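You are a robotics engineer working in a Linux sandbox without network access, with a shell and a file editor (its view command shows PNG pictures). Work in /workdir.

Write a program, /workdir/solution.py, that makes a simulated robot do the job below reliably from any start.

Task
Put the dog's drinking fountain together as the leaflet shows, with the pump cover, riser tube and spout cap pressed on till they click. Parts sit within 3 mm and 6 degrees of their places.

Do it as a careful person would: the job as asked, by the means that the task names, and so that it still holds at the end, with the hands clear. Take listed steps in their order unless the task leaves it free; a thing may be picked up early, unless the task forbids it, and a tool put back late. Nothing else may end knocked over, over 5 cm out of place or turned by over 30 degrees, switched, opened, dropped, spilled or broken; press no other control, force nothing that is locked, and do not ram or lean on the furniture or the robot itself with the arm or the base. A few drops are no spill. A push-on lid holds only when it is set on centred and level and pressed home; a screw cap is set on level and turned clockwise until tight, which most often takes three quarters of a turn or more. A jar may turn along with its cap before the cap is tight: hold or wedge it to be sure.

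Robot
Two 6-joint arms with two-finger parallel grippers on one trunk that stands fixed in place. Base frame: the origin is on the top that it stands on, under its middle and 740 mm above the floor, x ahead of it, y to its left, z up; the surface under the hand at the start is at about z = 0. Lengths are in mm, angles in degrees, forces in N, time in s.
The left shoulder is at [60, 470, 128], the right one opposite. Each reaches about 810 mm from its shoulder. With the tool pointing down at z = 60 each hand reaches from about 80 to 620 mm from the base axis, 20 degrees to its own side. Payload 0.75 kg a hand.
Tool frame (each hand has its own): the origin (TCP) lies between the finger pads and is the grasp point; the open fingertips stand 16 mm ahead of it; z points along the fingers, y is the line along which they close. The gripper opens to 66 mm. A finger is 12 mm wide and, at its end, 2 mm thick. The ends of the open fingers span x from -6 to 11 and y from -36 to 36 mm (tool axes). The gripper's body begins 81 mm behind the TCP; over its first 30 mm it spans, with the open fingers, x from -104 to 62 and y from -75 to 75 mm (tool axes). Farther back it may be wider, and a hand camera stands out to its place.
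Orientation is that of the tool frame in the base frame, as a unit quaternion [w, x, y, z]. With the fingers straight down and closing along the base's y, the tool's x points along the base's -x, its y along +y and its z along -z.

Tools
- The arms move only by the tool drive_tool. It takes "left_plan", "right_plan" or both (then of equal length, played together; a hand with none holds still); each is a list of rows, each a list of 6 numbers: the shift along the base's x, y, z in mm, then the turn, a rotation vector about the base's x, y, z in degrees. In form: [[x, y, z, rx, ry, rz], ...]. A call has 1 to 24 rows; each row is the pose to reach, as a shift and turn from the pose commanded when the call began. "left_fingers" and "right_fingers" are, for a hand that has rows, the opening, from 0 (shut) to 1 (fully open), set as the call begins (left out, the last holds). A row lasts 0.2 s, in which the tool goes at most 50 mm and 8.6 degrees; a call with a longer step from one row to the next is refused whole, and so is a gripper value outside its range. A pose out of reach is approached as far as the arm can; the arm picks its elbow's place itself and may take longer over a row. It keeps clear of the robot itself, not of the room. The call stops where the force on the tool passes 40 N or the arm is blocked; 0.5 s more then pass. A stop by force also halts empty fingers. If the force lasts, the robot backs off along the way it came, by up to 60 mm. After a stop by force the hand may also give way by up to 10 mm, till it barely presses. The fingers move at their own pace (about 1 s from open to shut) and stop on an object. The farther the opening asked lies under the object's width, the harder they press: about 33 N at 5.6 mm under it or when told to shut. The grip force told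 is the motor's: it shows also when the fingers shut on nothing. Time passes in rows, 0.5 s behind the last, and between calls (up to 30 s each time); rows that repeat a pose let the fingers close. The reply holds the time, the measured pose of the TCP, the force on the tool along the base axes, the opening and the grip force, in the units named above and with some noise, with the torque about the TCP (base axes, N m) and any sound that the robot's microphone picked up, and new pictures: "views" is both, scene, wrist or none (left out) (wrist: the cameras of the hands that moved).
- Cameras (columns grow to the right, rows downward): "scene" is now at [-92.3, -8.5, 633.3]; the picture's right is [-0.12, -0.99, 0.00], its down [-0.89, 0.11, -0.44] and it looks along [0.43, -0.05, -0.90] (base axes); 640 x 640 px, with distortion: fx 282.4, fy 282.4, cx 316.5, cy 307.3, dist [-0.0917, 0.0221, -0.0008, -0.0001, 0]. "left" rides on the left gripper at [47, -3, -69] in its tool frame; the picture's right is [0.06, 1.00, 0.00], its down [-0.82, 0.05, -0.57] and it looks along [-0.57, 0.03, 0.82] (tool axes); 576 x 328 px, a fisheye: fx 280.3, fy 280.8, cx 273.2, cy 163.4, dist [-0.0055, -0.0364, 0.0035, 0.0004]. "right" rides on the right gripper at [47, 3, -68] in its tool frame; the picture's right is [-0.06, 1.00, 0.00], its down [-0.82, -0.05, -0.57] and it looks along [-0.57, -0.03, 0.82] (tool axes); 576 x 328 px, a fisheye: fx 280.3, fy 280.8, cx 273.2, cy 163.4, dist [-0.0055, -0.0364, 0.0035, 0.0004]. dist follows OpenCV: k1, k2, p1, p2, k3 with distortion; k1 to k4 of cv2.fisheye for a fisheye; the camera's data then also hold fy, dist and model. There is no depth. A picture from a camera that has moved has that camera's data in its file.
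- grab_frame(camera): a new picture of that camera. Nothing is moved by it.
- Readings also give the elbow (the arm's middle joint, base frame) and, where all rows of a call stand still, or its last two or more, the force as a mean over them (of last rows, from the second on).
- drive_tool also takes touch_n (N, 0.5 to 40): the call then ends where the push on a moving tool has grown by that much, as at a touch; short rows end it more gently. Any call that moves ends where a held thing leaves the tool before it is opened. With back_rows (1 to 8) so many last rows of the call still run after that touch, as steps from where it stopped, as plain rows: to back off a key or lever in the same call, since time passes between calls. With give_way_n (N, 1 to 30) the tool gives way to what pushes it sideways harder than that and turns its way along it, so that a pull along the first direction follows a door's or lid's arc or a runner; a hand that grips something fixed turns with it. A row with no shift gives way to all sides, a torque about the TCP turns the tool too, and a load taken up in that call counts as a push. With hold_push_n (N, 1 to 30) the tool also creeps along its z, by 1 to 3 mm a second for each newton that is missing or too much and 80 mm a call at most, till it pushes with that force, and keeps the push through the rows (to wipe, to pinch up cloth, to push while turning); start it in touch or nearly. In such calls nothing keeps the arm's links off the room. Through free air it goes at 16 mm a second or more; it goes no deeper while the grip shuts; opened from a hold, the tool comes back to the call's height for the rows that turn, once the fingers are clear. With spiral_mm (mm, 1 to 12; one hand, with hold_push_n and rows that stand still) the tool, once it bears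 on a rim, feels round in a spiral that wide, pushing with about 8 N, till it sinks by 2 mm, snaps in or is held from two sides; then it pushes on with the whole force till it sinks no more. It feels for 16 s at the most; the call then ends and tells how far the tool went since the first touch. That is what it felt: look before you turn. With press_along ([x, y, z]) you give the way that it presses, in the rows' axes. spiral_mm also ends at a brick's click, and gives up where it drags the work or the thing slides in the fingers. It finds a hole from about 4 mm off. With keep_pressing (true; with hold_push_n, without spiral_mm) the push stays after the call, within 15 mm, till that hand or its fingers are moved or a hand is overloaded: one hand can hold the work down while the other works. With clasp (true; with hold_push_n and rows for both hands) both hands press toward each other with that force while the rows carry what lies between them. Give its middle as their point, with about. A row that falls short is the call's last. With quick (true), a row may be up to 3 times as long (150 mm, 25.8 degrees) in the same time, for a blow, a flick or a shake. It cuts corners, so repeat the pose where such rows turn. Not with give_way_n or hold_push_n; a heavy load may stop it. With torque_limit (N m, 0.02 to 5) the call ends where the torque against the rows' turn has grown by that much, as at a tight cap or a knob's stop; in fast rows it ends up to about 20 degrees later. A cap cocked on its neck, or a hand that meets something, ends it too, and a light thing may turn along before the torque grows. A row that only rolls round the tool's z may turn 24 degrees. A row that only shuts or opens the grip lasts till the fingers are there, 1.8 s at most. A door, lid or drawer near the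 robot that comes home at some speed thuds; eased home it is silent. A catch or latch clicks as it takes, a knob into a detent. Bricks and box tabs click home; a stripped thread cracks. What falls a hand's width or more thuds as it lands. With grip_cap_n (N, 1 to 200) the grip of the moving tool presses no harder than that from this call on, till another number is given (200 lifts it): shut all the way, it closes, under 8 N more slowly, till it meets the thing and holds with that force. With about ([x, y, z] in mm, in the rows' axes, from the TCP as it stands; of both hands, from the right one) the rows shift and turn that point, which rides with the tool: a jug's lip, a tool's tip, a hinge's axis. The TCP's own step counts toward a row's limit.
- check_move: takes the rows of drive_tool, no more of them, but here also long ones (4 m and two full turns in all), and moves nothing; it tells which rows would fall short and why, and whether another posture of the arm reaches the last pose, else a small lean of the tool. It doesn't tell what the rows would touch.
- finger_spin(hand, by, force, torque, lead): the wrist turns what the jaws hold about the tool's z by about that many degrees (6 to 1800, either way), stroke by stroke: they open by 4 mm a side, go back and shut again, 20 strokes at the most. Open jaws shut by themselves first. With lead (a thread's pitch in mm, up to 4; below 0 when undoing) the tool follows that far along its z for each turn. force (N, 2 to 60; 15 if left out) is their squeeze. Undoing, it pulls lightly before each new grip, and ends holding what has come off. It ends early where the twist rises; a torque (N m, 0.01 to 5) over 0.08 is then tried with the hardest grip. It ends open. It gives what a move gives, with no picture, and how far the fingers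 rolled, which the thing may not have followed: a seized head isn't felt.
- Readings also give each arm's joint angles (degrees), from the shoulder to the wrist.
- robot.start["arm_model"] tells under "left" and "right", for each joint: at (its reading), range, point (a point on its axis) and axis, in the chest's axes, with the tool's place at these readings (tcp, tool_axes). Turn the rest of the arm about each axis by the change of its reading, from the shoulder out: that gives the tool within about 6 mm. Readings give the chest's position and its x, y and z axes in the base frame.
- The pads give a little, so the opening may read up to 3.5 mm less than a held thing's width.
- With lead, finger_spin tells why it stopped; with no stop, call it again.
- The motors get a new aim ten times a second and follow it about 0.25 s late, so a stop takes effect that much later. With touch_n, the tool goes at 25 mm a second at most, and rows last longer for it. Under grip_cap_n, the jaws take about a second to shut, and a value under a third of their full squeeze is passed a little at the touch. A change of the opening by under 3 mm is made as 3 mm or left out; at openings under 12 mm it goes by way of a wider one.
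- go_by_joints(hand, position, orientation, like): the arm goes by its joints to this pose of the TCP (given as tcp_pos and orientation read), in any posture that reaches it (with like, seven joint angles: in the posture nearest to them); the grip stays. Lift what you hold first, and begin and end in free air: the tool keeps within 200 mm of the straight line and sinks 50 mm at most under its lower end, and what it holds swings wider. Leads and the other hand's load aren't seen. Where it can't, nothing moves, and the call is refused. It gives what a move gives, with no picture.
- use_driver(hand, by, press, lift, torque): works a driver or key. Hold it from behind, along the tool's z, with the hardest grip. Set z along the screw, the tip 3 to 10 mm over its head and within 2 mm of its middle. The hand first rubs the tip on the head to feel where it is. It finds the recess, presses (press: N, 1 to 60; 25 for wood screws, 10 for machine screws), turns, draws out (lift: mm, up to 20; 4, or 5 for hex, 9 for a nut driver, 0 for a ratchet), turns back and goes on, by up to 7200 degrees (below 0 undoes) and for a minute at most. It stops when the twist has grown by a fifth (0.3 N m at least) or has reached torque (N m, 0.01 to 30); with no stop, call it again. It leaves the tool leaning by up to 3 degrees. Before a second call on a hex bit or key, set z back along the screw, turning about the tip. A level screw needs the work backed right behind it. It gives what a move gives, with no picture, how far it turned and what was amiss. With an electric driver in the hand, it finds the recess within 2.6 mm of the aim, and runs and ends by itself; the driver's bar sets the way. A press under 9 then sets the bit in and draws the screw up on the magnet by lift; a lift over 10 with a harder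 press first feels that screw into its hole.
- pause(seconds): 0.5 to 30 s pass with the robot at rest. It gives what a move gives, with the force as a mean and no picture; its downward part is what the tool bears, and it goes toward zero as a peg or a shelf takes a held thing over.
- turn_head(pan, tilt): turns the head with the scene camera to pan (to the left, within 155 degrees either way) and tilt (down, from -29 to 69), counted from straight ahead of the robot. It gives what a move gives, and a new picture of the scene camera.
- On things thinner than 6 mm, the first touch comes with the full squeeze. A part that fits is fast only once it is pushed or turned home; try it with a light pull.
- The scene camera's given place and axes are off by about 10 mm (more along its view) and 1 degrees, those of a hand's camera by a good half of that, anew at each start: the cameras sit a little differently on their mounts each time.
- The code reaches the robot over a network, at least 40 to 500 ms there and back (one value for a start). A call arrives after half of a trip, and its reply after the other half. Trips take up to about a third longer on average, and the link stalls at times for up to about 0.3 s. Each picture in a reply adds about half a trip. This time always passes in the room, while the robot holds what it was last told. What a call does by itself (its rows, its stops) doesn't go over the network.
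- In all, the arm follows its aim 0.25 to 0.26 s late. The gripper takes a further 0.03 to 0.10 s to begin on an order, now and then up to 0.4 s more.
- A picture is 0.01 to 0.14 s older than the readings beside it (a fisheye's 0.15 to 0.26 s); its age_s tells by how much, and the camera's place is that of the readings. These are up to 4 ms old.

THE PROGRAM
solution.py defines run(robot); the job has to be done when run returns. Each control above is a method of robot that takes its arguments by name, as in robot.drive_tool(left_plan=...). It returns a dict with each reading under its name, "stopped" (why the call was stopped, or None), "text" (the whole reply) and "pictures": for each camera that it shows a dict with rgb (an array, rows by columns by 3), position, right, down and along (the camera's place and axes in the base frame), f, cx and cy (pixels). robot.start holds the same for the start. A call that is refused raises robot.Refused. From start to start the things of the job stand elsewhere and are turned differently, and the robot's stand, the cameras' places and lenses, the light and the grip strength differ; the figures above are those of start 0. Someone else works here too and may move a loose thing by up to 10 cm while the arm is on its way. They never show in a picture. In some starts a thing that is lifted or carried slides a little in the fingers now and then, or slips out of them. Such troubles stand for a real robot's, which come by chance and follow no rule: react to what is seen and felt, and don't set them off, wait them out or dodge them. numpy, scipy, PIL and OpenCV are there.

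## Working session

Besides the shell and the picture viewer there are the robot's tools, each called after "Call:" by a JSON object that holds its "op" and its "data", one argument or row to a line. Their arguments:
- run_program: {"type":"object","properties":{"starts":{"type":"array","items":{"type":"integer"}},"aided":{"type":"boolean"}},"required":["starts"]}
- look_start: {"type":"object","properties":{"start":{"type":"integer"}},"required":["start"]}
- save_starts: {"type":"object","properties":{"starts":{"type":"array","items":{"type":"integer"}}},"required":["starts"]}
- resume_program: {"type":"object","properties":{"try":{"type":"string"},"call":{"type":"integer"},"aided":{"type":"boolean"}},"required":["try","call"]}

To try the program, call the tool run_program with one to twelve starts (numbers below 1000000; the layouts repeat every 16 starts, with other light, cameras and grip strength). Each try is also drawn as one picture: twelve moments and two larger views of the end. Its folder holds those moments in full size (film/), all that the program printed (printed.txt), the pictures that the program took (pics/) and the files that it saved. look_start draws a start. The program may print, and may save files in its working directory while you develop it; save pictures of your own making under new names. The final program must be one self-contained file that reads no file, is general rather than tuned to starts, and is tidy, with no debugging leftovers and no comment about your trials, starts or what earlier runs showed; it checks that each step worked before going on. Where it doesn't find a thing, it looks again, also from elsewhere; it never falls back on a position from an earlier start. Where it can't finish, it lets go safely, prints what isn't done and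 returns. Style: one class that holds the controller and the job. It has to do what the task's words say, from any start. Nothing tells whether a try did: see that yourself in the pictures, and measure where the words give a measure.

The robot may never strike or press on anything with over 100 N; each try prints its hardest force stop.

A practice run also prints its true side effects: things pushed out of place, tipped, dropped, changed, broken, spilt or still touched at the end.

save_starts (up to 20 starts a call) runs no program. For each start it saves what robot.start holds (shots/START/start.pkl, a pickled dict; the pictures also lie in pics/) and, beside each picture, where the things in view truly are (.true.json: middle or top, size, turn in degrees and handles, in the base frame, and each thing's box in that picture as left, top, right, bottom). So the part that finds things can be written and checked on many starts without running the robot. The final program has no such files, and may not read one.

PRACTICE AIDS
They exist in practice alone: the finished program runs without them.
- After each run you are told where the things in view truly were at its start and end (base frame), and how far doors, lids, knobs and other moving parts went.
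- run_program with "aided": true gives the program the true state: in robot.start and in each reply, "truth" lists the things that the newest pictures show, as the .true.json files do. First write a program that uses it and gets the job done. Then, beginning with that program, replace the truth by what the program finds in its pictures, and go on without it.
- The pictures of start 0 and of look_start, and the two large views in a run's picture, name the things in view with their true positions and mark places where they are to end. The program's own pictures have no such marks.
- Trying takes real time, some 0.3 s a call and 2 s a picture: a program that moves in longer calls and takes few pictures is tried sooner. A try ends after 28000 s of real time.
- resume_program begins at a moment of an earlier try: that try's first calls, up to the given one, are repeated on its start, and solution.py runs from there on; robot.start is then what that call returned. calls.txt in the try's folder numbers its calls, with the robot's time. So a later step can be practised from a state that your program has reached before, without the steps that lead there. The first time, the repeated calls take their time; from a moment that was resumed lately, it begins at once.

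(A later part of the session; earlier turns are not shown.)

```bash
cd /workdir; cat src/a_kit.py; cat src/f_job.py
```

```text
"""Put the dog's drinking fountain together with two arms and their cameras.

Every part is a solid of revolution, so it is found by its colour and measured by
fitting its outline to the edges in a picture.  The same measurements calibrate the
arms, whose readings are off by millimetres and degrees.  Lengths are in mm, angles in
degrees.  A pose is a pair (position, rotation matrix); a part's origin is the middle
of its foot.
"""
from itertools import chain
from types import SimpleNamespace

import cv2
import numpy as np
from scipy.spatial.transform import Rotation

# ---------------------------------------------------------------------------- the kit


def kind(name, colour, core, grip, profile, creases, rough=0.1, squeeze=0.0, lying=(90,)):
    """A kind of part.

    core: radius, bottom and top of the cylinder that shows its colour.
    grip: its width, the height of the fingertips on it, and its waist, to turn it over by.
    profile: its section as (radius, height) corners; creases: those that show as edges.
    rough: how far its radius may look off.  squeeze: the opening to ask for when gripping it.
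    lying: the pitches at which it may lie on its side.
    """
    profile = np.array(profile, float)
    rests = [(0, 0), (180, 0)] + [(pitch, heading) for pitch in lying for heading in range(0, 360, 15)]
    return SimpleNamespace(name=name, colour=colour, core=core, profile=profile, creases=creases,
                           width=grip[0], grip_height=grip[1], waist=grip[2], rough=rough,
                           squeeze=squeeze, radius=profile[:, 0].max(), height=profile[:, 1].max(),
                           wide=profile[:, 0].max() > 50, rests=rests)


BASIN = kind("basin", "blue", (95, 25, 95), (0, 0, 0),
             [(0, 0), (98, 0), (106, 104), (100.7, 104), (99.3, 74.7), (92.2, 74.7), (83.8, 5.7),
              (24.9, 5.7), (24.9, 14.5), (21.9, 14.5), (20.8, 11), (20.8, 5.7), (0, 5.7)],
             [2, 3, 4, 5, 6, 8, 9])
# The basin as it shows when its inside is covered.
RIM = kind("basin", "blue", BASIN.core, (0, 0, 0),
           [(0, 0), (98, 0), (106, 104), (100.7, 104), (0, 104)], [2, 3])
PUMP = kind("pump", "black", (18, 8, 36), (40, 25, 21),
            [(0, 0), (20, 0), (20, 27), (20, 29), (20, 40), (16.2, 40), (16.2, 43), (15.2, 44),
             (13.6, 44), (13.6, 40), (9, 40), (7.5, 38.5), (7.5, 20), (0, 20)],
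            [1, 2, 3, 4, 6, 8, 10, 11], lying=(90, 141))
IMPELLER = kind("impeller", "red", (10, 21, 29), (23, 22, 24),
                [(0, 0), (6.5, 0), (6.5, 18), (12, 18), (11.7, 30.4), (3, 32), (0, 32)],
                [1, 3, 4], rough=0.8, lying=(74, 90))
COVER = kind("pump cover", "grey", (17, 5, 16), (40, 4, 8),
             [(16.3, 0), (20, 0), (20, 16), (18, 18), (6, 18), (6, 31), (5, 32), (3.7, 32),
              (3.7, 15), (16.3, 15)],
             [0, 1, 2, 3, 4, 7], lying=(90, 135))
FOAM = kind("foam sleeve", "yellow", (27, 6, 26), (58, 10, 15),
            [(21, 0), (29, 0), (29, 30), (22, 30), (21, 28)], [0, 1, 2, 3], rough=0.6, squeeze=55.0)
RISER = kind("riser tube", "white", (7, 12, 60), (18, 36, 37),
             [(6, 0), (9.1, 0), (9.1, 72.5), (7.5, 74), (6, 74)], [0, 1, 2, 4])
TRAY = kind("filter tray", "white", (93, 5, 11), (32, 13, 18),
            [(9.5, 0), (97, 0), (97, 11), (16, 11), (16, 24), (9.5, 24)], [1, 2, 4, 5])
FILTER = kind("carbon filter", "green", (25, 4, 14), (52, 7.5, 9),
              [(0, 0), (26, 0), (26, 16.2), (24.5, 18), (21.9, 18), (0, 18)], [1, 2, 4])
LID = kind("steel lid", "grey", (102, 3, 6), (41, 7.5, 12),
           [(9.4, 0), (99, 0), (99, 3), (106, 3), (106, 6.3), (94, 6.3), (89.2, 3), (82.6, 3),
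            (69.7, 3), (20.6, 3.2), (20.6, 15.6), (17.6, 20.3), (9.4, 20.3)],
           [3, 4, 5, 6, 7, 8, 9, 10, 11, 12])
CAP = kind("spout cap", "orange", (17, 4, 16), (38, 4, 9),
           [(9.2, 0), (19, 0), (19, 17.5), (16, 23), (3.7, 26), (3.7, 20), (9.2, 20)], [0, 1, 2, 3, 4],
           lying=(90, 119))


def step(part, seat, depth, guided, tilt, pad, clicks=False, stop=0.0):
    """A step of the leaflet.

    seat: the height of the part's foot in the end.  depth: how far it slides in to get there;
    guided: from how far above it can't miss any more; stop: how far above it is let go.
    tilt: how far the hand may tilt.  pad: the opening and height at which fingertips meet its top.
    """
    return SimpleNamespace(part=part, seat=seat, depth=depth, guided=guided, tilt=tilt, pad=pad,
                           clicks=clicks, stop=stop)


STEPS = [step(PUMP, 6.7, 9.3, 8, 15, (26, 44)),
         step(IMPELLER, 28.7, 18, 13, 10, (0, 32)),
         step(COVER, 46.7, 4, 4, 10, (22, 18), clicks=True),
         step(FOAM, 16.0, 49, 42, 15, (48, 30), stop=35),
         step(RISER, 65.0, 14, 8, 10, (10, 74), clicks=True),
         step(TRAY, 75.0, 64, 25, 35, (24, 24)),
         step(FILTER, 78.0, 8, 6.5, 15, (42, 18), stop=3),
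         step(FILTER, 78.0, 8, 6.5, 15, (42, 18), stop=3),
         step(LID, 100.3, 39, 15, 20, (24, 20)),
         step(CAP, 127.0, 12, 7, 10, (10, 25.5), clicks=True)]
# The tray's pockets lie this far from its axis; the holes in their floors show where.
POCKET_OFFSET, POCKET_FLOOR = 55.0, 3.2
POCKET_HOLES = np.array([(radius * np.cos(a), radius * np.sin(a), 0)
                         for radius, count in ((8, 6), (16.8, 12))
                         for a in np.arange(count) * 2 * np.pi / count])
# How high above a wide part's foot a thing lies that has fallen on it.
FLOORS = {BASIN.name: 5.7, TRAY.name: 11.0, LID.name: 3.2}
# The leaflet is a board that leans back from its front edge.
LEAFLET_WIDTH, LEAFLET_DEPTH, LEAFLET_HEIGHT, LEAFLET_LEAN = 420.0, 193.0, 265.0, 33.0
# The robot's own head pole and arm bases as columns: x, y, radius, top.
COLUMNS = np.array([(0, 0, 52, 55), (0, 0, 38, 120), (0, 0, 30, 700),
                    (60, 470, 105, 25), (60, 470, 75, 170), (-40, 470, 70, 80),
                    (60, -470, 105, 25), (60, -470, 75, 170), (-40, -470, 70, 80)])
# The robot stops where, by its readings, a hand would come this near to the pole's axis.
POLE_ROOM = 45.0


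    # ---- looking for things

    def survey(self):
        """Take pictures of the whole table with both hands and the head."""
        shots = []
        for hand in HANDS:
            for numbers in SURVEY + [PARKING]:
                if self.things:
                    self.travel(hand, station(hand, *numbers))
                else:
                    self.swing(hand, station(hand, *numbers))
                if numbers is not PARKING:
                    shots.append(self.look(hand))
            self.parked[hand] = True
        return shots + [self.overview()]

    def map_table(self):
        shots = [self.shot(hand, self.robot.start) for hand in HANDS]
        for _ in range(2):
            shots += self.survey()
            self.build_map(shots)
            if self.find_all(BASIN):
                return
        raise Mishap("the basin is nowhere to be seen")

    def look_from_above(self):
        self.park(*HANDS)
        return [self.overview(pan, 60.0) for pan in (25.0, -25.0)]

    def inspect(self, step, place, reach):
        """Look closely for a step's part near a place, resting in any way, or at its seat."""
        part, seat = step.part, self.seat_of(step)
        place = np.r_[place[:2], self.ground(place)]
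        shots = self.look_at(place + 15 * UP, 180 + part.radius * part.wide, count=2)
        if not shots:
            return None
        poses = self.likely_rests(shots, part, place, reach)
        poses = poses[:10] + [pose for pose in poses[10:] if lean(pose) % 180 < 1]
        if aside(seat - place) < reach:
            poses += [upright(seat + share * step.depth * UP) for share in (0, 0.5, 1)]
        thing = self.identify(shots, part, poses)
        # The ends of the riser look alike, as do those of the foam: they are taken to point as before.
        before = self.lost[1][:, 2] if self.lost else UP
        if thing and (part is RISER or part is FOAM) and thing.rotation[:, 2] @ before < 0:
            thing.position, thing.rotation = reversed_pose(part, pose_of(thing))
        self.note("inspect", part, place, thing)
        self.recent += shots
        return thing

    def hiding_places(self, part):
        """Where to look for a part and how far around: a quick round and a thorough one."""
        basin, tried, self.recent = self.find_all(BASIN)[0].position, [], []

        def hinted(look_round):
            self.recent += look_round()
            for place, _ in self.candidates(self.recent, part, 3):
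                if all(aside(place - other) > 20 for other in tried):
                    tried.append(place)
                    yield place, 50

        first = [(self.lost[0], 50)] if self.lost else []
        if self.lost and aside(self.lost[0] - basin) < BASIN.radius + 40:
            first.append((basin, 84))
        last = [(thing.position, 84) for thing in self.things if thing.part.wide and not thing.seated]
        return chain(first, hinted(self.look_from_above)), chain(hinted(self.survey), last)

    def find(self, step):
        """The loose part for a step: the one that came on the map last, unless one is lost."""
        found = [thing for thing in self.find_all(step.part) if not thing.seated]
        if found and self.lost is None:
            return found[-1]
        found = []
        for places, enough in zip(self.hiding_places(step.part), (SURE / 2, 0)):
            for place, reach in places:
                found += filter(None, [self.inspect(step, place, reach)])
                if found and found[-1].merit > SURE:
                    break
            best = max(found, key=lambda thing: thing.merit, default=None)
            if best and best.merit > enough:
                self.things, self.lost = self.things + [best], None
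                return best
        raise Mishap(f"the {step.part.name} is nowhere to be seen")

    def give_up_on(self, thing, trouble, missed=False):
        """Take a thing off the map, to be looked for anew; a place where it was missed is doubted."""
        self.forget(thing)
        self.lost = pose_of(thing)
        self.missed += [extent(thing)] * missed
        raise Mishap(f"the {thing.part.name} {trouble}")

    def check_fountain(self, shot):
        """Refine the fountain's place by a picture; it must be there if the picture should show it."""
        found = [self.observe(shot, thing) for thing in self.wide_parts() if self.shows(shot, thing)]
        if found and not any(found):
            raise Mishap("the basin is not where it was")

    def trace_fountain(self):
        """Where the head sees the basin, by its rim and its blue wall."""
        self.park(*HANDS)
        shot, basin, shifts = self.overview(), self.find_all(BASIN)[0], level_shifts(150, 2.5)
        eye = self.eye(shot)
        wall = spin(2, np.arange(0, 360, 10))[:, :, 0] * 102.5 + 52 * UP
        wall = basin.position + wall[~hidden(RIM.profile, wall, eye[0] - basin.position)]
        blue = sample(shot.colours["blue"], project(shot.lens, (wall + shifts[:, None] - eye[0]) @ eye[1]))
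        merit = outline_merit(shot, RIM, relative(eye, pose_of(basin)), [], shifts @ eye[1], 2.5)
        merit *= 1 + blue.mean(1) / 255
        self.note("trace", shifts[merit.argmax()], merit.max(), merit[aside(shifts) < 10].max())
        return basin.position + shifts[merit.argmax()]

    def view_fountain(self):
        """Measure the fountain from above with an empty hand.  Give the picture, if it shows it."""
        hands, top = [hand for hand in HANDS if not self.load[hand]], self.wide_parts()[-1]
        for shot in self.look_at(top.position * [1, 1, 0] + 90 * UP, 220, hands):
            found = [seen for reach in (5.0, 12.0, 20.0) if (seen := self.sight(shot, top, reach, 1.0))]
            best = max(found, key=lambda seen: seen.fit.support, default=None)
            if best and aside(best.level[0] - top.position) > 4:
                self.move(top, best.level[0])
            if sum(self.observe(shot, thing) for thing in self.wide_parts()):
                return shot
        return None

    def locate_fountain(self):
        """A hand's picture of the fountain, which is followed with the head if it has been moved."""
        basin = self.find_all(BASIN)[0]
        known, shot = basin.position, self.view_fountain()
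        if shot is None:
            self.move(basin, self.trace_fountain())
            shot = self.view_fountain()
        if shot is None:
            self.move(basin, known)
            raise Mishap("the basin is nowhere to be seen")
        return shot

    def seat_of(self, step):
        if step.part is FILTER:
            return (self.find_all(TRAY)[0].position + self.pocket) * [1, 1, 0] + step.seat * UP
        return self.find_all(BASIN)[0].position + step.seat * UP

    # ---- handling a part

    def measure_load(self, hand, shot):
        """Measure how the held part sits in the fingers: as it was gripped, unless it has slid."""
        load, mount = self.load[hand], self.mount[hand]
        screens, axes = self.screens(shot, load), np.eye(5)
        axes[:3, :3] = mount[1]
        firm, loose = [axes.T @ np.diag(np.array(spread) ** -2.0) @ axes
                       for spread in ([0.6, 0.3, 1.0, 0.5, 0.7], [2.5, 0.5, 5.0, 1.0, 5.0])]
        for reach in (4.0, 12.0, 24.0):
            fit = fit_outline(shot, load.part, relative(mount, load.pose), screens, reach, loose, reach > 5)
            if fit and fit.support > 0.45 - 0.12 * load.part.rough:
                break
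        else:
            self.note("load unseen", fit and (fit.support, fit.colour))
            if load.part.squeeze and not (fit and fit.colour > 0.3):
                self.lose(hand)
            return
        gripped = relative(mount, load.gripped)
        miss, weight = pose_change(gripped, fit.pose) + fit.offset, fit.root.T @ fit.root
        for trust in (firm, loose):
            change = np.linalg.solve(weight + trust, weight @ miss)
            if change @ trust @ miss < 20:
                break
        load.pose = compose(mount, changed(gripped, change))
        self.note("load", fit, change @ trust @ miss, trust is loose, relative(load.gripped, load.pose))

    def has_slid(self, hand):
        """Whether the held part has slid too far in the fingers to be carried on like that."""
        load = self.load[hand]
        shift, turned = relative(load.gripped, load.pose)
        return (np.linalg.norm(shift + (turned[:, 2] - UP) * load.part.grip_height) > 7
                or self.opening(hand) < load.part.width - 6)

    def confirm(self, hand, thing):
        """Look at a thing under the hand; take it off the map if it isn't there any more."""
        shot = self.look(hand)
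        if self.shows(shot, thing) and not self.observe(shot, thing):
            self.give_up_on(thing, "is not where it was", missed=True)

    def pick(self, thing, stance):
        hand, part = stance.hand, thing.part

        def grip():
            yaw = stance.yaw
            if 25 < lean(stance.pose) < 155:
                yaw += heading_of(thing.rotation[:, 2]) - heading_of(stance.pose[1][:, 2])
            return grip_pose(part, pose_of(thing), yaw, stance.tilt, stance.turning, stance.roll)

        self.set_fingers(hand, part.width + 24)
        self.travel(hand, raised(grip(), lift_off(part)))
        self.confirm(hand, thing)
        self.line(hand, raised(grip(), max(lift_off(part) - 18, 24)), 12)
        self.descend(hand, grip(), FINGERTIPS, 10, 0.5)
        self.confirm(hand, thing)
        height = -1.0 if stance.turning else 0.5
        self.descend(hand, grip(), FINGERTIPS, height, 0.5)
        # A joint that sticks and then gives can drop the hand too far.
        if self.miss(hand, grip(), FINGERTIPS)[2] < height - 3:
            self.line(hand, raised(grip(), 10), 10)
            self.descend(hand, grip(), FINGERTIPS, height + 1, 0.5)
        if self.miss(hand, grip(), FINGERTIPS)[2] > 4:
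            self.blocked.append(self.tool(hand))
            raise Mishap(f"the hand does not get down to the {part.name}")
        self.set_fingers(hand, part.squeeze)
        if part.squeeze:
            # A soft part gives way to the closing fingers and is slow to spring back against them.
            self.take(self.robot.pause(seconds=4))
        self.forget(thing)
        position, rotation = relative(self.tool(hand), pose_of(thing))
        self.note("grip", position - relative(grip(), pose_of(thing))[0], self.opening(hand))
        if abs(self.opening(hand) - part.width + 1.5) > 5:
            self.blocked.append(self.tool(hand))
            self.set_fingers(hand, part.width + 24)
            self.give_up_on(thing, "is not between the fingers", missed=True)
        pose = position * [1, 0, 1], spin(1, np.degrees(np.arctan2(rotation[0, 2], rotation[2, 2])))
        self.load[hand] = SimpleNamespace(part=part, pose=pose, gripped=pose)
        low = self.tool(hand)
        self.line(hand, raised(low, 25), 10)
        self.measure_load(hand, self.look(hand))
        if self.has_slid(hand):
            sunk = thing.position[2] - compose(low, self.load[hand].pose)[0][2]
            self.descend(hand, raised(low, sunk), FINGERTIPS, -1.0, 2.0)
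            self.lost = self.release(hand)
            raise Mishap(f"the {part.name} has slid in the fingers")

    def holding_pose(self, stance, pose):
        """The tool pose that gives the held part this pose."""
        position, rotation = self.load[stance.hand].pose
        tool = facing(stance.yaw, stance.tilt)
        axis, wanted = tool @ rotation[:, 2], pose[1][:, 2]
        tool = turn(unit(np.cross(axis, wanted)) * angle_between(axis, wanted)) @ tool
        return pose[0] - tool @ position, tool

    def release(self, hand):
        """Stop pushing, open the fingers and lift the hand clear.  Tell where the part was let go."""
        self.relax(hand)
        part, pose = self.load[hand].part, self.load_pose(hand)
        self.load[hand] = None
        for _ in range(4):
            if self.set_fingers(hand, part.width + 14):
                break
            self.line(hand, raised(self.tool(hand), 2))
        self.line(hand, raised(self.tool(hand), lift_off(part)), 15)
        return pose

    def put_down(self, stance):
        """Set the held part on the table.  Unless upright, it may roll and is looked for anew."""
        hand, load = stance.hand, self.load[stance.hand]
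        self.travel(hand, raised(self.holding_pose(stance, stance.pose), 25))
        self.measure_load(hand, self.look(hand))
        self.descend(hand, self.holding_pose(stance, stance.pose), load.pose[0], -1.0, 2.0)
        pose = self.release(hand)
        if lean(stance.pose) < 1:
            self.things.append(new_thing(load.part, upright(pose[0] * [1, 1, 0])))
            self.confirm(hand, self.things[-1])
        else:
            self.lost, self.fallen = pose, True

    def slide_in(self, hand, step, pose):
        """Lower the held part into its place.  Tell how far above its seat it stays."""
        foot = self.load[hand].pose[0]
        self.line(hand, raised(pose, step.depth + 18), 10)
        self.note("begin", hand, step)
        self.descend(hand, pose, foot, step.depth + 3)
        for _ in range(4):
            miss = self.miss(hand, pose, foot)
            if aside(miss) < 0.6 or miss[2] < step.depth:
                break
            self.nudge(hand, pose, foot, 0.5)
        self.note("aimed", hand, step)
        self.descend(hand, pose, foot, step.stop, 0.3)
        caught = min(step.guided - 0.5, step.stop + 5.5)
        for _ in range(2):
            if self.miss(hand, pose, foot)[2] > caught and self.push(hand) > 7:
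                self.note("down", hand, step)
                self.wiggle(hand, foot)
                self.descend(hand, pose, foot, step.stop, 1.0)
        self.note("down", hand, step)
        return self.miss(hand, pose, foot)[2]

    def insert(self, step, stance):
        """Bring the held part into its place and let go; one that clicks is pressed first."""
        hand, load = stance.hand, self.load[stance.hand]

        def hover(height):
            self.travel(hand, raised(self.holding_pose(stance, upright(self.seat_of(step))), height))
            shot = self.look(hand)
            self.measure_load(hand, shot)
            self.check_fountain(shot)
            if self.has_slid(hand) or lean(relative(load.gripped, load.pose)) > 10:
                raise Mishap(f"the {load.part.name} has slid in the fingers")

        if entry_height(step) > step.depth + 40:
            hover(entry_height(step) + 4)
        for offset in ((0, 0, 0), (-1.5, 0, 0), (1.5, 0, 0), (0, 1.5, 0), (0, -1.5, 0)):
            hover(step.depth + 30)
            place = self.seat_of(step) + spin(2, stance.yaw) @ offset
            if self.slide_in(hand, step, self.holding_pose(stance, upright(place))) < step.guided:
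                break
        else:
            self.blocked.append(self.tool(hand))
            raise Mishap(f"the {load.part.name} does not go in")
        if step.clicks:
            self.press(hand, load.pose[0], self.clicks_due(step))
        self.note("rests", hand, step)
        self.release(hand)

    def clicks_due(self, step):
        """How many push fits are home once this step is done."""
        return sum(other.clicks for other in STEPS[:self.done]) + step.clicks

    def touch_top(self, step, stance):
        """Push on the top of a part in its place with the fingertips.  Tell how high it stands."""
        hand, (opening, height) = stance.hand, step.pad
        rotation, tips = facing(stance.yaw, stance.tilt), FINGERTIPS + [0, 0, 3]
        height += 4.7 * abs(np.sin(np.radians(stance.tilt)))
        pose = self.seat_of(step) + height * UP - rotation @ tips, rotation
        clear = raised(pose, max(step.depth, 16) + 12)
        self.travel(hand, clear)
        self.set_fingers(hand, opening)
        self.descend(hand, pose, tips, 0, 0.5)
        above = self.miss(hand, pose, tips)[2]
        self.note("tips", self.miss(hand, pose, tips), self.push(hand))
        if above < min(step.guided, 6) and step.clicks:
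            self.press(hand, tips, self.clicks_due(step))
        self.line(hand, clear, 15)
        self.set_fingers(hand, 66)
        return above

    def looks_seated(self, hand, step, thing):
        """Whether the hand's camera shows a thing near its seat at all, and whether exactly in it."""
        shot = self.look(hand)
        self.check_fountain(shot)
        thing.position, thing.rotation = upright(self.seat_of(step))
        seen = self.sight(shot, thing, 5.0, 2.0, least_colour=0)
        colour = colour_share(shot, step.part, relative(self.eye(shot), pose_of(thing)),
                              self.screens(shot, thing))
        self.note("placed", thing, seen, colour)
        if seen is None or (step.part.wide and colour < 0.2):
            return colour > 0.4 and not step.part.wide, False
        return True, (aside(seen.level[0] - thing.position) < 3 and lean(seen.pose) < 3
                      and abs(seen.pose[0][2] - thing.position[2]) < 2 and seen.fit.support > 0.6)

    def settle(self, step, stance, thing):
        """Push a thing that was let go at its seat home, if need be.  Tell whether it is home."""
        there, exact = self.looks_seated(stance.hand, step, thing)
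        if step.clicks:
            for _ in range(2):
                if there and self.clicks < self.clicks_due(step):
                    self.touch_top(step, stance)
            return self.clicks >= self.clicks_due(step)
        if exact:
            return True
        # A part tips about the line between the fingers, so it is first pushed from across that line.
        across = self.seat_stances(step, stance.yaw + np.r_[-130:-49:5, 50:131:5]).values()
        across = [way for way in across if way.hand == stance.hand and way.cost < 12 and step.pad[0]]
        return any(self.touch_top(step, way) < 3 and self.looks_seated(way.hand, step, thing)[0]
                   for way in sorted(across, key=lambda way: way.cost)[:1] + [stance])

    # ---- the job

    def fit_part(self, step):
        """Bring a step's part on by one carry.  Tell whether it is in its place now."""
        thing = self.find(step)
        if step.part is FILTER and not self.in_basin(thing.position):
            if not self.find_pocket(self.locate_fountain()):
                raise Mishap("no free pocket is to be seen in the tray")
        # A part that is seen in its place is only pushed, unless pushing has failed before.
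        in_place = np.linalg.norm(thing.position - self.seat_of(step)) < 4 and lean(pose_of(thing)) < 6
        in_place = in_place and (not self.misfits or not (self.misfits[-1] or step.clicks))
        if in_place:
            stance = min(self.seat_stances(step).values(), key=lambda stance: stance.cost)
            self.travel(stance.hand, raised(grip_pose(step.part, stance.pose, stance.yaw, stance.tilt),
                                            lift_off(step.part)))
        else:
            plan = self.plan(thing, step)
            self.note("plan", step.part.name, plan)
            self.pick(thing, plan.pick)
            if plan.relay:
                self.put_down(plan.put)
                return False
            self.insert(step, stance := plan.put)
            self.things.append(thing := new_thing(step.part, upright(self.seat_of(step))))
        if not self.settle(step, stance, thing):
            # A riser that fails to click twice running is taken to stand on its head.
            if self.misfits and step.part is RISER:
                thing.position, thing.rotation = reversed_pose(RISER, pose_of(thing))
            self.misfits.append(in_place)
            self.give_up_on(thing, "does not click" if step.clicks else "does not sit in its place")
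        thing.seated, thing.expected = True, thing.position
        return True

    def empty_hands(self):
        """Put down on the table whatever is held."""
        for hand in HANDS:
            if load := self.load[hand]:
                self.measure_load(hand, self.look(hand))
                axis = load.pose[1][:, 2]
                angle = 5 * round(np.degrees(np.arctan2(-axis[0], -axis[2])) / 5) % 360
                held = {(hand, angle): SimpleNamespace(cost=0.0)}
                plan = self.relay(STEPS[self.done], held, self.tool(hand)[0], 30 < angle < 330)
                if not np.isfinite(plan.cost):
                    raise Mishap(f"there is no room to put the {load.part.name} down")
                self.put_down(plan.put)

    def recover(self):
        """After a mishap: back off, find the fountain again, and empty the hands."""
        for hand in HANDS:
            if self.load[hand]:
                self.measure_load(hand, self.look(hand))
            if not self.parked[hand]:
                self.back_off(hand)
        self.locate_fountain()
        self.empty_hands()

    def do_step(self, step):
        troubled = self.fallen = False
        self.missed, self.misfits, self.blocked = [], [], []
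        for _ in range(ATTEMPTS):
            try:
                if troubled:
                    self.recover()
                troubled = False
                if self.fit_part(step):
                    return
            except self.troubles as mishap:
                print(f"Trouble with the {step.part.name}: {mishap}.")
                self.note("MISHAP", mishap)
                troubled = True
        raise Mishap(f"the {step.part.name} could not be fitted")

    def withdraw(self):
        """Let go of whatever is held, as low as can be, and take the hands away."""
        try:
            self.empty_hands()
        except self.troubles:
            for hand in HANDS:
                if self.load[hand]:
                    self.descend(hand, raised(self.tool(hand), -self.tool(hand)[0][2]), FINGERTIPS, 0)
                    self.release(hand)
        self.park(*HANDS)

    def run(self):
        try:
            self.map_table()
            while self.done < len(STEPS):
                self.note("state")
                self.do_step(STEPS[self.done])
                self.done += 1
        except self.troubles as mishap:
            print(f"Giving up: {mishap}.")
        try:
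            self.withdraw()
        except self.troubles as mishap:
            print(f"The hands are not clear: {mishap}.")
        left = [step.part.name for step in STEPS[self.done:]]
        print(f"Not fitted: {', '.join(left)}." if left else "The fountain is put together.")


def run(robot):
    FountainJob(robot).run()
```

```bash
cd /workdir; cat src/e_motion.py; cat src/z_dev.py; cat dev/build.sh; cat /tmp/x_foam.py
```

```text
    # ---- moving

    def joints_to(self, hand, pose):
        """The joint readings at which the fingers truly have this pose."""
        joints = wanted = joints_for(hand, pose)
        for _ in range(5):
            joints = joints + wanted - joints_for(hand, true_tool_pose(hand, joints, self.errors[hand]))
        return joints

    def drive(self, hand, commands, **options):
        """Command joint angles, row by row.  Tell whether all rows were played."""
        path = [self.command[hand]]
        for joints in commands:
            start, end = tool_pose(hand, path[-1]), tool_pose(hand, joints)
            length = max(np.linalg.norm(end[0] - start[0]) / 44,
                         np.linalg.norm(turn_between(start[1], end[1])) / 7.2)
            path += list(np.linspace(path[-1], joints, int(length) + 2)[1:])
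        for first in range(1, len(path), 18):
            start = tool_pose(hand, self.command[hand])
            positions, rotations = tool_pose(hand, np.array(path[first:first + 18]))
            rows = np.c_[positions - start[0], turn_between(start[1], rotations)]
            reply = self.take(self.robot.drive_tool(**{hand + "_plan": rows.tolist()}, **options))
            stopped = reply["stopped"] or any("out of reach" in key for key in reply)
            self.command[hand] = self.joints(hand) if stopped else path[first:first + 18][-1]
            if self.load[hand] and self.opening(hand) < 4:
                self.lose(hand)
            if stopped:
                return False
        return True

    def lose(self, hand):
        """Note where the held part has left the fingers."""
        name, self.lost = self.load[hand].part.name, self.load_pose(hand)
        self.load[hand], self.fallen = None, self.fallen or self.lost[0][2] > 15
        raise Mishap(f"the {name} slipped out of the fingers")

    def load_pose(self, hand):
        return compose(self.tool(hand), self.load[hand].pose)

    def lead(self, hand):
        """How far each joint's command is ahead of it, as far as friction can explain that."""
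        return np.clip(self.command[hand] - self.joints(hand), -PLAY, PLAY)

    def follow(self, hand, path):
        """Go along joint readings in free air, each command ahead by what friction takes."""
        before, lead, commands = self.joints(hand), self.lead(hand), []
        for joints in path:
            way = np.sign(joints - before) * (np.abs(joints - before) > 0.08 * PLAY + 0.02)
            lead = np.where(way != 0, way * np.maximum(way * lead, 0.6 * PLAY), lead)
            commands.append(joints + lead)
            before = joints
        done = self.drive(hand, commands + commands[-1:])
        self.command[hand] = self.joints(hand) + self.lead(hand)
        return done

    def shares(self, start, end, pace):
        """How far along a move each row lies, eased at both ends."""
        length = max(np.linalg.norm(end[0] - start[0]) / pace,
                     np.linalg.norm(turn_between(start[1], end[1])) * 6 / pace)
        even = np.linspace(0, 1, int(1.3 * length) + 2)[1:]
        return 0.4 * even + 0.6 * (1 - np.cos(np.pi * even)) / 2

    def line(self, hand, pose, pace=30.0):
        """Move the fingers straight to a pose, by at most pace a row."""
        start = self.tool(hand)
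        shares = self.shares(start, pose, pace)[:, None]
        poses = (start[0] + shares * (pose[0] - start[0]),
                 turn(shares * turn_between(start[1], pose[1])) @ start[1])
        return self.follow(hand, self.joints_to(hand, poses))

    def swing(self, hand, pose):
        """Move to a pose with all joints turning evenly."""
        start, end = self.joints(hand), self.joints_to(hand, pose)
        pace = 40.0 if self.load[hand] is None else 28.0
        count = int(1.3 * max(np.abs(end - start).max() * 6,
                              np.linalg.norm(pose[0] - self.tool(hand)[0]) * 1.1) / pace) + 2
        even = np.linspace(0, 1, count)[1:, None]
        return self.follow(hand, start + (0.4 * even + 0.3 * (1 - np.cos(np.pi * even))) * (end - start))

    def miss(self, hand, pose, point):
        """How far a point that rides with the tool lies from where a pose puts it."""
        return compose(self.tool(hand), upright(point))[0] - compose(pose, upright(point))[0]

    def slopes(self, hand, point):
        """How a point that rides with the tool shifts, and the tool turns, with each joint (6 x 6)."""
        nudged = self.joints(hand) + 0.01 * np.vstack([np.zeros(6), np.eye(6)])
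        places, rotations = compose(true_tool_pose(hand, nudged, self.errors[hand]), upright(point))
        return 100 * np.c_[places[1:] - places[0], turn_between(rotations[0], rotations[1:])].T

    def steer(self, hand, point, shift, turning=(0, 0, 0)):
        """The change of command for a small shift; while the shoulder sticks, the others stand in."""
        slopes, others = self.slopes(hand, point), [0, 2, 3, 4, 5]
        change = np.linalg.solve(slopes, np.r_[shift, turning])
        if abs(self.lead(hand)[1] + change[1]) < 0.9 * PLAY[1]:
            slopes[3:] *= 0.5
            change[others] += np.linalg.lstsq(slopes[:, others], slopes[:, 1] * change[1], rcond=None)[0]
        return change

    def nudge(self, hand, pose, point, drop, slack=0.0):
        """Take one step down, steering back what a point is off sideways by more than slack."""
        miss = self.miss(hand, pose, point)
        shift = np.r_[-unit(miss[:2]) * np.clip(0.8 * (aside(miss) - slack), 0, 3), -drop]
        turning = 0.25 * turn_between(self.tool(hand)[1], pose[1])
        done = self.drive(hand, [self.command[hand] + self.steer(hand, point, shift, turning)])
        self.note("step", hand, self.miss(hand, pose, point), self.push(hand), drop)
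        return done

    def descend(self, hand, pose, point, height, slack=0.0):
        """Creep down until a point that rides with the tool is this high above a pose.

        Every step goes down, so that friction keeps each joint on one side of its play.
        Tell whether it got there.
        """
        lowest, stalled = np.inf, 0.0
        while (above := self.miss(hand, pose, point)[2]) > height + 0.8:
            if above < lowest - 1:
                lowest, stalled = above, 0.0
            drop = np.clip(0.65 * (above - height), 1.5, 5.0)
            if self.push(hand) > 15 or stalled > (4 if self.push(hand) > 7.5 else 14):
                return False
            if not self.nudge(hand, pose, point, drop, slack):
                return False
            stalled += drop
        return True

    def wiggle(self, hand, point):
        """Circle a little, keeping the push, so that a part slides off a chamfer."""
        circle = spin(2, np.arange(0, 450, 45))[:, :, 0] * 2.5
        self.drive(hand, [self.command[hand] + self.steer(hand, point, shift) for shift in circle]
                   + [self.command[hand]])

    def press(self, hand, point, clicks):
        """Push a point that rides with the tool straight down, ever harder, until so many have clicked."""
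        joints, start, slopes = self.joints(hand), self.tool(hand), self.slopes(hand, point)
        force, back = 8.0, np.zeros(6)
        while self.clicks < clicks and force < 45:
            done = self.drive(hand, [joints - force * np.degrees(slopes[2]) / 1000 / STIFFNESS + back] * 2)
            miss = self.miss(hand, start, point)
            self.note("press", force, miss, turn_between(start[1], self.tool(hand)[1]))
            if not done or miss[2] < -4.5:
                break
            back -= np.linalg.solve(slopes, np.r_[1.5 * miss[:2], np.zeros(4)])
            force += 4 if self.push(hand) < 28 else 2
        self.relax(hand)

    def relax(self, hand):
        """Stop pushing on whatever the hand has met."""
        self.drive(hand, [self.joints(hand)] * 2)

    def set_fingers(self, hand, opening):
        """Open or shut the fingers.  Tell whether nothing stopped that."""
        opening = min(opening, 66.0)
        rows = 2 + int(min(abs(opening - self.opening(hand)), 60) / 20)
        return self.drive(hand, [self.command[hand]] * rows, **{hand + "_fingers": opening / 66})

    def look(self, hand):
        self.drive(hand, [self.command[hand]], views="wrist")
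        return self.shot(hand, self.reply)

    def overview(self, pan=0.0, tilt=57.0):
        return self.shot("scene", self.take(self.robot.turn_head(pan=pan, tilt=tilt)))

    # ---- planning

    def clearance(self, hand, joints, opening, load=None, over=None):
        """The least gap between arm and surroundings at each of these joint readings (n, 6).

        Things that stand under the place `over` are left out, except for the basin's wall:
        the whole hand has to be on the fingers' side of it, or above it.
        """
        position, rotation = true_tool_pose(hand, joints, self.errors[hand])
        body = body_points()
        points = np.vstack([body, finger_points(opening)])
        if load is not None:
            rim = spin(2, np.arange(0, 360, 20))[:, :, 0] * load.part.radius
            rim = np.vstack([rim, rim / 2, rim + (0 if load.part.wide else load.part.height) * UP])
            points = np.vstack([points, rim @ load.pose[1].T + load.pose[0]])
        read, read_axes = tool_pose(hand, joints)
        from_pole = aside(read[:, None] + points @ read_axes.swapaxes(1, 2)).min(1)
        points = position[:, None] + points @ rotation.swapaxes(1, 2)
        wrist = position - HAND * rotation[..., 2]
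        elbow = SHOULDER[hand] + UPPER_ARM * (
            spin(2, joints[:, 0]) @ spin(1, joints[:, 1] + ELBOW_KINK - 90))[..., 0]
        forearm = wrist[:, None] + (elbow - wrist)[:, None] * np.linspace(0.15, 1, 6)[:, None]
        bulk = np.r_[np.zeros(points.shape[1]), np.full(6, 42.0)]
        points = np.concatenate([points, forearm], 1)
        rings = [(x, y, -np.inf, radius + 5, top) for x, y, radius, top in COLUMNS]
        for thing in self.things:
            x, y, radius, top = extent(thing)
            if thing.part is BASIN:
                inside = self.in_basin(position)[:, None]
                rings += [(x, y, np.where(inside, 99, -np.inf), np.where(inside, np.inf, radius), top),
                          (x, y, np.where(inside, 88, -np.inf), radius, 75)]
            elif over is None or np.hypot(x - over[0], y - over[1]) > radius:
                rings.append((x, y, -np.inf, radius, top))
        gap = self.leaflet_distance(points) - 8 if self.leaflet else np.full(points.shape[:2], np.inf)
        gap[:, :len(body)] = np.minimum(gap, points[..., 2])[:, :len(body)]
        for x, y, inner, outer, top in rings:
            radius = np.hypot(points[..., 0] - x, points[..., 1] - y)
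            beside, above = np.maximum(radius - outer, inner - radius), points[..., 2] - top
            gap = np.minimum(gap, np.where((beside > 0) & (above > 0), np.hypot(beside, above),
                                           np.maximum(beside, above)))
        return np.minimum((gap - bulk).min(1), np.maximum(2 * (from_pole - POLE_ROOM), -2))

    def stand_off(self, hand, pose):
        """The corner by which a way leads straight to a pose next to the head's pole, if it needs one."""
        if aside(pose[0]) > 125:
            return []
        angles = np.array([0, -15, 15, -30, 30, -45, 45, -60, 60])
        places = pose[0] + 60 * spin(2, angles) @ unit(pose[0] * [1, 1, 0])
        reached = within_range(self.joints_to(hand, (places, np.tile(pose[1], (len(angles), 1, 1)))))
        return [(place, pose[1]) for place in places[reached][:1]]

    def route(self, hand, goal):
        """The safest low way from above the hand to above a goal: its least gap and its corners."""
        start, load = self.tool(hand), self.load[hand]

        def judge(first, last, *via):
            corners = [first, *self.stand_off(hand, first), *via, *self.stand_off(hand, last), last]
            joints = np.array([self.joints_to(hand, pose) for pose in corners])
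            path = np.linspace(joints[:-1], joints[1:], 28, axis=1)
            gaps = self.clearance(hand, path.reshape(-1, 6), self.opening(hand), load).reshape(-1, 28)
            risk = (np.maximum(SAFE_GAP + 4 - gaps, 0) ** 2).mean(1)
            length = np.abs(np.diff(joints, axis=0)).max(1)
            return SimpleNamespace(corners=corners, gap=gaps.min() - min(gaps[0, 0], 0),
                                   risk=risk @ (length + 5) / 60)

        lowest = BASIN.height + 20 + (16 if load is None else max(load.pose[0][2], 16))
        best = None
        for height in np.arange(lowest, 300, 18):
            way = judge(*[self.highest(hand, pose, height) for pose in (start, goal)])
            best = way if best is None or way.risk < 0.9 * best.risk else best
            if best.risk < 1:
                return best
        first, last = [self.highest(hand, pose, 230) for pose in (start, goal)]
        ends = [self.joints_to(hand, pose) for pose in (first, last)]
        between = ends[0] + self.random.random((80, 1)) * (ends[1] - ends[0])
        positions, rotations = true_tool_pose(hand, between, self.errors[hand])
        positions[:, :2] += self.random.normal(0, 100, (80, 2))
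        positions[:, 2] = self.random.uniform(140, 290, 80)
        rotations = spin(2, self.random.normal(0, 25, 80)) @ rotations
        usable = within_range(self.joints_to(hand, (positions, rotations)))
        for via in zip(positions[usable], rotations[usable]):
            way = judge(first, last, via)
            best = way if way.risk < 0.7 * best.risk - 3 else best
        return best

    def highest(self, hand, pose, height):
        """The pose raised to this height, or as far towards it as the arm reaches."""
        lifts = np.linspace(0, max(height - pose[0][2], 0), 24)
        poses = pose[0] + np.outer(lifts, UP), np.tile(pose[1], (24, 1, 1))
        reached = np.logical_and.accumulate(within_range(self.joints_to(hand, poses)))
        return raised(pose, lifts[max(reached.sum() - 1, 0)])

    def go_over(self, hand, pose):
        """Go up, across and down to a pose."""
        now = self.tool(hand)
        if aside(pose[0] - now[0]) < 12 and np.linalg.norm(turn_between(pose[1], now[1])) < 12:
            done = self.line(hand, raised(now, pose[0][2] + 8 - now[0][2]), 15)
            done = done and self.line(hand, pose, 10)
        else:
            way = self.route(hand, pose)
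            self.note("route", way)
            done = way.gap > -3 and (way.corners[0][0][2] < now[0][2] + 3 or self.line(hand, way.corners[0]))
            for corner in way.corners[1:]:
                done = done and self.swing(hand, corner)
            done = done and self.line(hand, pose)
        if not done:
            self.blocked.append(pose)
            raise Mishap(f"the way of the {hand} hand is blocked")

    def back_off(self, hand):
        """Stop pushing and lift the hand, edging away from the head's pole if that is in the way."""
        self.relax(hand)
        for _ in range(3):
            if self.line(hand, self.highest(hand, self.tool(hand), 200), 20):
                return
            position, rotation = self.tool(hand)
            self.line(hand, (position + 5 * unit(position * [1, 1, 0]) + 3 * UP, rotation))

    def park(self, *hands):
        for hand in hands:
            if not self.parked[hand]:
                self.go_over(hand, station(hand, *PARKING))
                self.parked[hand] = True

    def travel(self, hand, pose):
        """Take a hand to a pose, with the other one out of its way."""
        self.park(HANDS[hand == "left"])
        self.parked[hand] = False
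        self.go_over(hand, pose)

    def awkwardness(self, hand, pose, yaws, tilts, gap):
        """The cost of tool poses: little room, a twisted wrist, or a way that was blocked before."""
        twist = (yaws - heading_of(pose[0].mean(0) - SHOULDER[hand]) + 180) % 360 - 180
        cost = np.maximum(SAFE_GAP - gap, 0) ** 2 / 25 + (twist / 70) ** 2 + np.abs(tilts) / 12
        for position, rotation in self.blocked:
            angle = np.linalg.norm(turn_between(rotation, pose[1]), axis=1)
            cost += 10 * np.exp(-(angle / 30) ** 2) * (aside(pose[0] - position) < 40)
        return np.where(gap > 0, cost, np.inf)

    def viewpoints(self, hand, place, distance):
        """Tool poses from which a hand's camera sees a place, each with its cost and line of sight."""
        yaws, tilts = [grid.ravel() for grid in np.meshgrid(np.arange(0.0, 360, 15), (-15.0, 0, 15, 30))]
        rotations = facing(yaws, tilts)
        eyes = place - distance * rotations @ SIGHT
        pose = eyes - rotations @ self.mount[hand][0], rotations
        joints, basin = self.joints_to(hand, pose), self.find_all(BASIN)[0].position
        gap = self.clearance(hand, joints, 66.0) - 12
        gap[~within_range(joints) | hidden(BASIN.profile, eyes - basin, place - basin)] = 0
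        cost = self.awkwardness(hand, pose, yaws, tilts, gap) + self.random.random(len(gap))
        return [SimpleNamespace(hand=hand, cost=cost[i], pose=(pose[0][i], rotations[i]),
                                line=place - eyes[i]) for i in np.flatnonzero(np.isfinite(cost))]

    def look_at(self, place, distance, hands=HANDS, count=1):
        """Take pictures of a place with one hand's camera, each from another side."""
        views, shots = [view for hand in hands for view in self.viewpoints(hand, place, distance)], []
        while views and len(shots) < count:
            best = min(views, key=lambda view: view.cost)
            views = [view for view in views
                     if view.hand == best.hand and angle_between(view.line, best.line) > 22]
            if self.opening(best.hand) < 60:
                self.set_fingers(best.hand, 66)
            self.travel(best.hand, best.pose)
            shots.append(self.look(best.hand))
        return shots

    def stances(self, part, pose, turning, lift, most_tilt=90, roll=0.0, yaws=YAWS):
        """The best way to hold a part with this pose, for each hand and angle to the part's axis.

        Fingers that are rolled sideways tip the part along as they close.
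        """
        pitch, found = 5 * round(lean(pose) / 5), {}
        if 25 < pitch < 155:
            yaws, pitches = heading_of(pose[1][:, 2]) + np.array([0, 180]), np.array([pitch, -pitch])
        else:
            pitches = 180 * round(pitch / 180)
        tilts = TILTS[np.abs(TILTS) <= most_tilt]
        yaws, pitches, tilts = [grid.ravel() for grid in np.broadcast_arrays(yaws, pitches, tilts[:, None])]
        tool = grip_pose(part, pose, yaws, tilts, turning, roll)
        for hand in HANDS:
            joints, gap = self.joints_to(hand, tool), np.zeros(len(yaws))
            usable = within_range(joints) & within_range(self.joints_to(hand, raised(tool, lift)))
            if usable.any():
                gap[usable] = self.clearance(hand, joints[usable], min(part.width + 24, 66),
                                             over=pose[0] + part.waist * pose[1][:, 2])
            cost = self.awkwardness(hand, tool, yaws, tilts, gap) + abs(roll) / 3
            for i in np.argsort(cost)[:np.isfinite(cost).sum()]:
                found.setdefault((hand, (pitches[i] + tilts[i]) % 360),
                                 SimpleNamespace(cost=cost[i], yaw=yaws[i], tilt=tilts[i], roll=roll,
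                                                 pose=pose, hand=hand, turning=turning))
        return found

    def free_spots(self, part, origin):
        """Places on the table to put a part down at, well apart and the handiest first."""
        places = TABLE[::4, ::4].reshape(-1, 2)
        room = np.hypot(part.radius, part.height / 2)
        places = places[(places[:, 0] > 30) & (np.abs(places[:, 1]) < 480)]
        places = places[self.standing_room(places, room + 14)]
        roomy = sum(self.standing_room(places, room + margin) for margin in (25, 40, 55, 70))
        places = np.insert(places, 2, 0, axis=1)
        far = np.array([np.linalg.norm(places - SHOULDER[hand], axis=1) for hand in HANDS])
        nearest = np.argmin([np.linalg.norm(origin - SHOULDER[hand]) for hand in HANDS])
        rank = (np.maximum(far[[nearest, 1]] - 470, 0).sum(0) / 15 - 1.5 * roomy
                + np.maximum(260 - far.min(0), 0) / 15 + aside(places - origin) / 150)
        spots = []
        while len(spots) < 8 and np.isfinite(rank).any():
            spots.append(places[rank.argmin()])
            rank[aside(places - spots[-1]) < 45] = np.inf
        return spots

    def seat_stances(self, step, yaws=YAWS):
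        seat = upright(self.seat_of(step))
        return self.stances(step.part, seat, False, entry_height(step), step.tilt, yaws=yaws)

    def relay(self, step, picks, origin, turning):
        """The best carry to a spot on the table, counting what is then left to do from there."""
        part, ends, plans = step.part, self.seat_stances(step), []
        for spot in self.free_spots(part, origin):
            stand = self.stances(part, upright(spot), turning, lift_off(part))
            onward = min(carry(stand, ends).cost, 60)
            plans.append(carry(picks, stand, onward))
            if turning:
                for heading in range(0, 360, 30):
                    lying = self.stances(part, resting(part, spot, 90, heading), True, lift_off(part))
                    plans.append(carry(picks, lying, onward + carry(lying, stand, 3 * RELAY_COST).cost))
                inverted = self.stances(part, resting(part, spot, 180, 0), True, lift_off(part))
                plans.append(carry(picks, inverted, onward + 100))
        return min(plans + [carry({}, {})], key=lambda plan: plan.cost)

    def plan(self, thing, step):
        """How to bring a thing on: to its seat, or first to a handier spot or pose on the table."""
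        part, turning = thing.part, lean(pose_of(thing)) > 25
        picks = self.stances(part, pose_of(thing), turning, lift_off(part))
        best = carry({} if turning else picks, self.seat_stances(step))
        best.relay = False
        if best.cost > RELAY_COST:
            for roll in (-15.0, 15.0) if part.grip_height > 20 else ():
                rolled = self.stances(part, pose_of(thing), turning, lift_off(part), roll=roll)
                picks.update({grip: stance for grip, stance in rolled.items()
                              if grip not in picks or stance.cost < picks[grip].cost})
            self.forget(thing)
            other = self.relay(step, picks, thing.position, turning)
            self.things.append(thing)
            if other.cost + RELAY_COST < best.cost:
                best, other.relay = other, True
        if not np.isfinite(best.cost):
            self.give_up_on(thing, "cannot be reached")
        return best


# ======================================================================= development only
import pickle, traceback, time as _time, os as _os
np.set_printoptions(suppress=True, precision=1, linewidth=220)
_LOG = open("mylog.txt", "a")
_CALLS, _STEPS, _PAIRS, _RESUME = [], [], [], None
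_PARTS = {p.name: p for p in (BASIN, PUMP, IMPELLER, COVER, FOAM, RISER, TRAY, FILTER, LID, CAP)}
_TRUE = dict(zip(_PARTS, ('fountain basin', 'fountain pump', 'pump impeller', 'pump cover', 'foam sleeve', 'riser tube', 'filter tray', 'carbon filter', 'steel lid', 'spout cap')))
_NOW, _WALL = {}, []


class _P(pickle.Pickler):
    def persistent_id(s, o): return o.name if isinstance(o, SimpleNamespace) and hasattr(o, "profile") else None


class _U(pickle.Unpickler):
    def persistent_load(s, n): return _PARTS[n]


def _say(*a):
    print(f"[{len(_CALLS)}]", *[round(float(x), 2) if isinstance(x, (float, np.floating)) else x for x in a], file=_LOG, flush=True)


class _Recorder:
    def __init__(s, robot):
        s._r, s.start, s.Refused = robot, robot.start, robot.Refused

    def __getattr__(s, name):
        def call(**kw):
            t0 = _time.time(); r = getattr(s._r, name)(**kw); _WALL.append(_time.time() - t0)
            _CALLS.append((name, kw, r))
            odd = {k: str(v)[:110] for k, v in r.items() if not k.startswith(("left_", "right_", "chest", "head ", "left joints", "right joints", "stops so")) and k not in ("text", "time_s", "truth", "pictures") and v}
            if odd: _say("  !!", name, odd)
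            for n in {t["name"] for t in r.get("truth") or []}:
                _NOW[n] = [np.r_[t["centre"][:2], t["foot_top_z"][0], t["tilt"]] for t in r["truth"] if t["name"] == n]
            return r
        return call


def _truth(job, part, near):
    """Truth and estimate, both from the basin's axis."""
    if _TRUE[part.name] not in _NOW or "fountain basin" not in _NOW: return np.full(4, np.nan)
    mine = near - job.find_all(BASIN)[0].position
    return min((t - np.r_[_NOW["fountain basin"][0][:2], 0, 0] for t in _NOW[_TRUE[part.name]]), key=lambda t: np.linalg.norm(t[:3] - mine))


def _pose_text(job, part, pose):
    mid = pose[0] + pose[1][:, 2] * part.height / 2
    t = _truth(job, part, mid); b = job.find_all(BASIN)[0].position
    return (part.name, "mid", mid, "lean", lean(pose), "head", heading_of(pose[1][:, 2]), "true", t + np.r_[b, 0])


def _note(self, tag, *a):
    if tag == "state":
        n = len(_CALLS) + (_RESUME[1] if _RESUME else 0)
        _P(open(f"state_{n}.pkl", "wb")).dump({k: v for k, v in self.__dict__.items() if k not in ("robot", "recent", "map_table", "troubles")}); _say("state", n, STEPS[self.done].part.name if self.done < 10 else ""); return
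    if tag == "step":
        _STEPS.append((len(_CALLS), *a)); load = self.load[a[0]]
        if load:
            pose = self.load_pose(a[0]); mid = compose(pose, upright(UP * load.part.height / 2))[0]; mid[2] = pose[0][2]
            _PAIRS.append(_truth(self, load.part, mid)[:3] - (mid - self.find_all(BASIN)[0].position))
        return
    if tag == "begin": _PAIRS.clear(); return
    if tag in ("aimed", "down", "rests"):
        hand, step = a; seat = self.seat_of(step); p = self.load_pose(hand)[0]; t = _truth(self, step.part, p); t[:3] -= seat - self.find_all(BASIN)[0].position
        a = (p - seat, "true", t, "Fz", self.push(hand)) + (("true-est", np.mean(_PAIRS, 0)) if tag == "aimed" and _PAIRS else ())
    if tag == "placed":
        thing, seen, colour = a; t = _truth(self, thing.part, thing.position); t[:3] -= thing.position - self.find_all(BASIN)[0].position
        a = (thing.part.name, *((seen.pose[0] - thing.position, "lean", lean(seen.pose), "sup", seen.fit.support) if seen else ("UNSEEN",)), "col", colour, "true", t)
    if tag == "observe":
        thing, seen, shot = a
        _STEPS.append((len(_CALLS), "observe", thing.part.name, thing.seated, seen and (seen.fit.support, seen.fit.length, seen.pose[0] - thing.position, seen.fit.colour)))
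        if seen and np.linalg.norm(seen.pose[0] - thing.position) < 3.5: return
        a = (thing.part.name, *((seen.fit.support, seen.pose[0] - thing.position) if seen else ("UNSEEN",)))
    if tag == "load" and a[1] < 6 and not a[2]: return
    if tag == "load": a = ("sup", a[0].support, "chi", a[1], "SLID" if a[2] else "", a[3][0], np.degrees(a[3][1][:2, 2]))
    if tag == "plan":
        p = a[1]; a = (a[0], p.pick.hand, "tilts", p.pick.tilt, p.put.tilt, "yaws", round(p.pick.yaw), round(p.put.yaw), "roll", p.pick.roll, "cost", p.cost, f"relay {p.put.pose[0]} lean {lean(p.put.pose):.0f}" if p.relay else "")
    if tag == "route":
        if a[0].gap > 14 and len(a[0].corners) == 2: return
        a = ("gap", a[0].gap, "corners", len(a[0].corners), [c[0] for c in a[0].corners])
    if tag == "guess":
        _STEPS.append((len(_CALLS), "guess", a[0], a[1], [(s.fit.support, s.fit.colour, s.fit.length) for s in a[2]])); return
    if tag == "inspect":
        g = sorted([(round(s[2], 1), round(lean(s[3])), round(heading_of(s[3][1][:, 2]))) for s in _STEPS if s[0] == len(_CALLS) and s[1] == "guess"], reverse=True)[:5]
        a = (a[1], *(_pose_text(self, a[0], pose_of(a[2])) if a[2] else (a[0].name, "NONE", "true", _truth(self, a[0], a[1]) + np.r_[self.find_all(BASIN)[0].position, 0])), str(g).replace("np.float64", ""))
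    if tag == "press": a += tuple(self.readings[h + "_force"] for h in HANDS if not self.parked[h])
    _say(tag, *a)


FountainJob.note = _note


def _MAIN(job):
    job.run()


def run(robot):
    rec = _Recorder(robot); t0 = _time.process_time()
    if _RESUME:
        job = FountainJob.__new__(FountainJob); job.__dict__.update(_U(open(f"/workdir/runs/{_RESUME[0]}/state_{_RESUME[1]}.pkl", "rb")).load()); job.robot, job.recent, job.map_table, job.troubles = rec, [], lambda: None, (Mishap, rec.Refused, ValueError)
    else:
        job = FountainJob(rec)
    try:
        _MAIN(job)
    except Exception:
        traceback.print_exc(file=_LOG); print(traceback.format_exc()[-300:])
    _say("cpu", _time.process_time() - t0, "time", job.readings["time_s"])
    pickle.dump((dict(robot.start), _CALLS), open("log.pkl", "wb")); pickle.dump(_STEPS, open("steps.pkl", "wb")); pickle.dump(_WALL, open("wall.pkl", "wb"))
#!/bin/bash
cd /workdir/src
if [ "$1" = final ]; then cat [a-f]_*.py | grep -v '^ *self\.note(' > ../solution.py
else cat [a-f]_*.py z_dev.py $1 > ../solution.py; fi
cd ..; python3 -c "import ast;ast.parse(open('solution.py').read())" && wc -l solution.py

_RESUME = ("021_start2409", 242)


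def _MAIN(job):
    job.do_step(STEPS[3])
```

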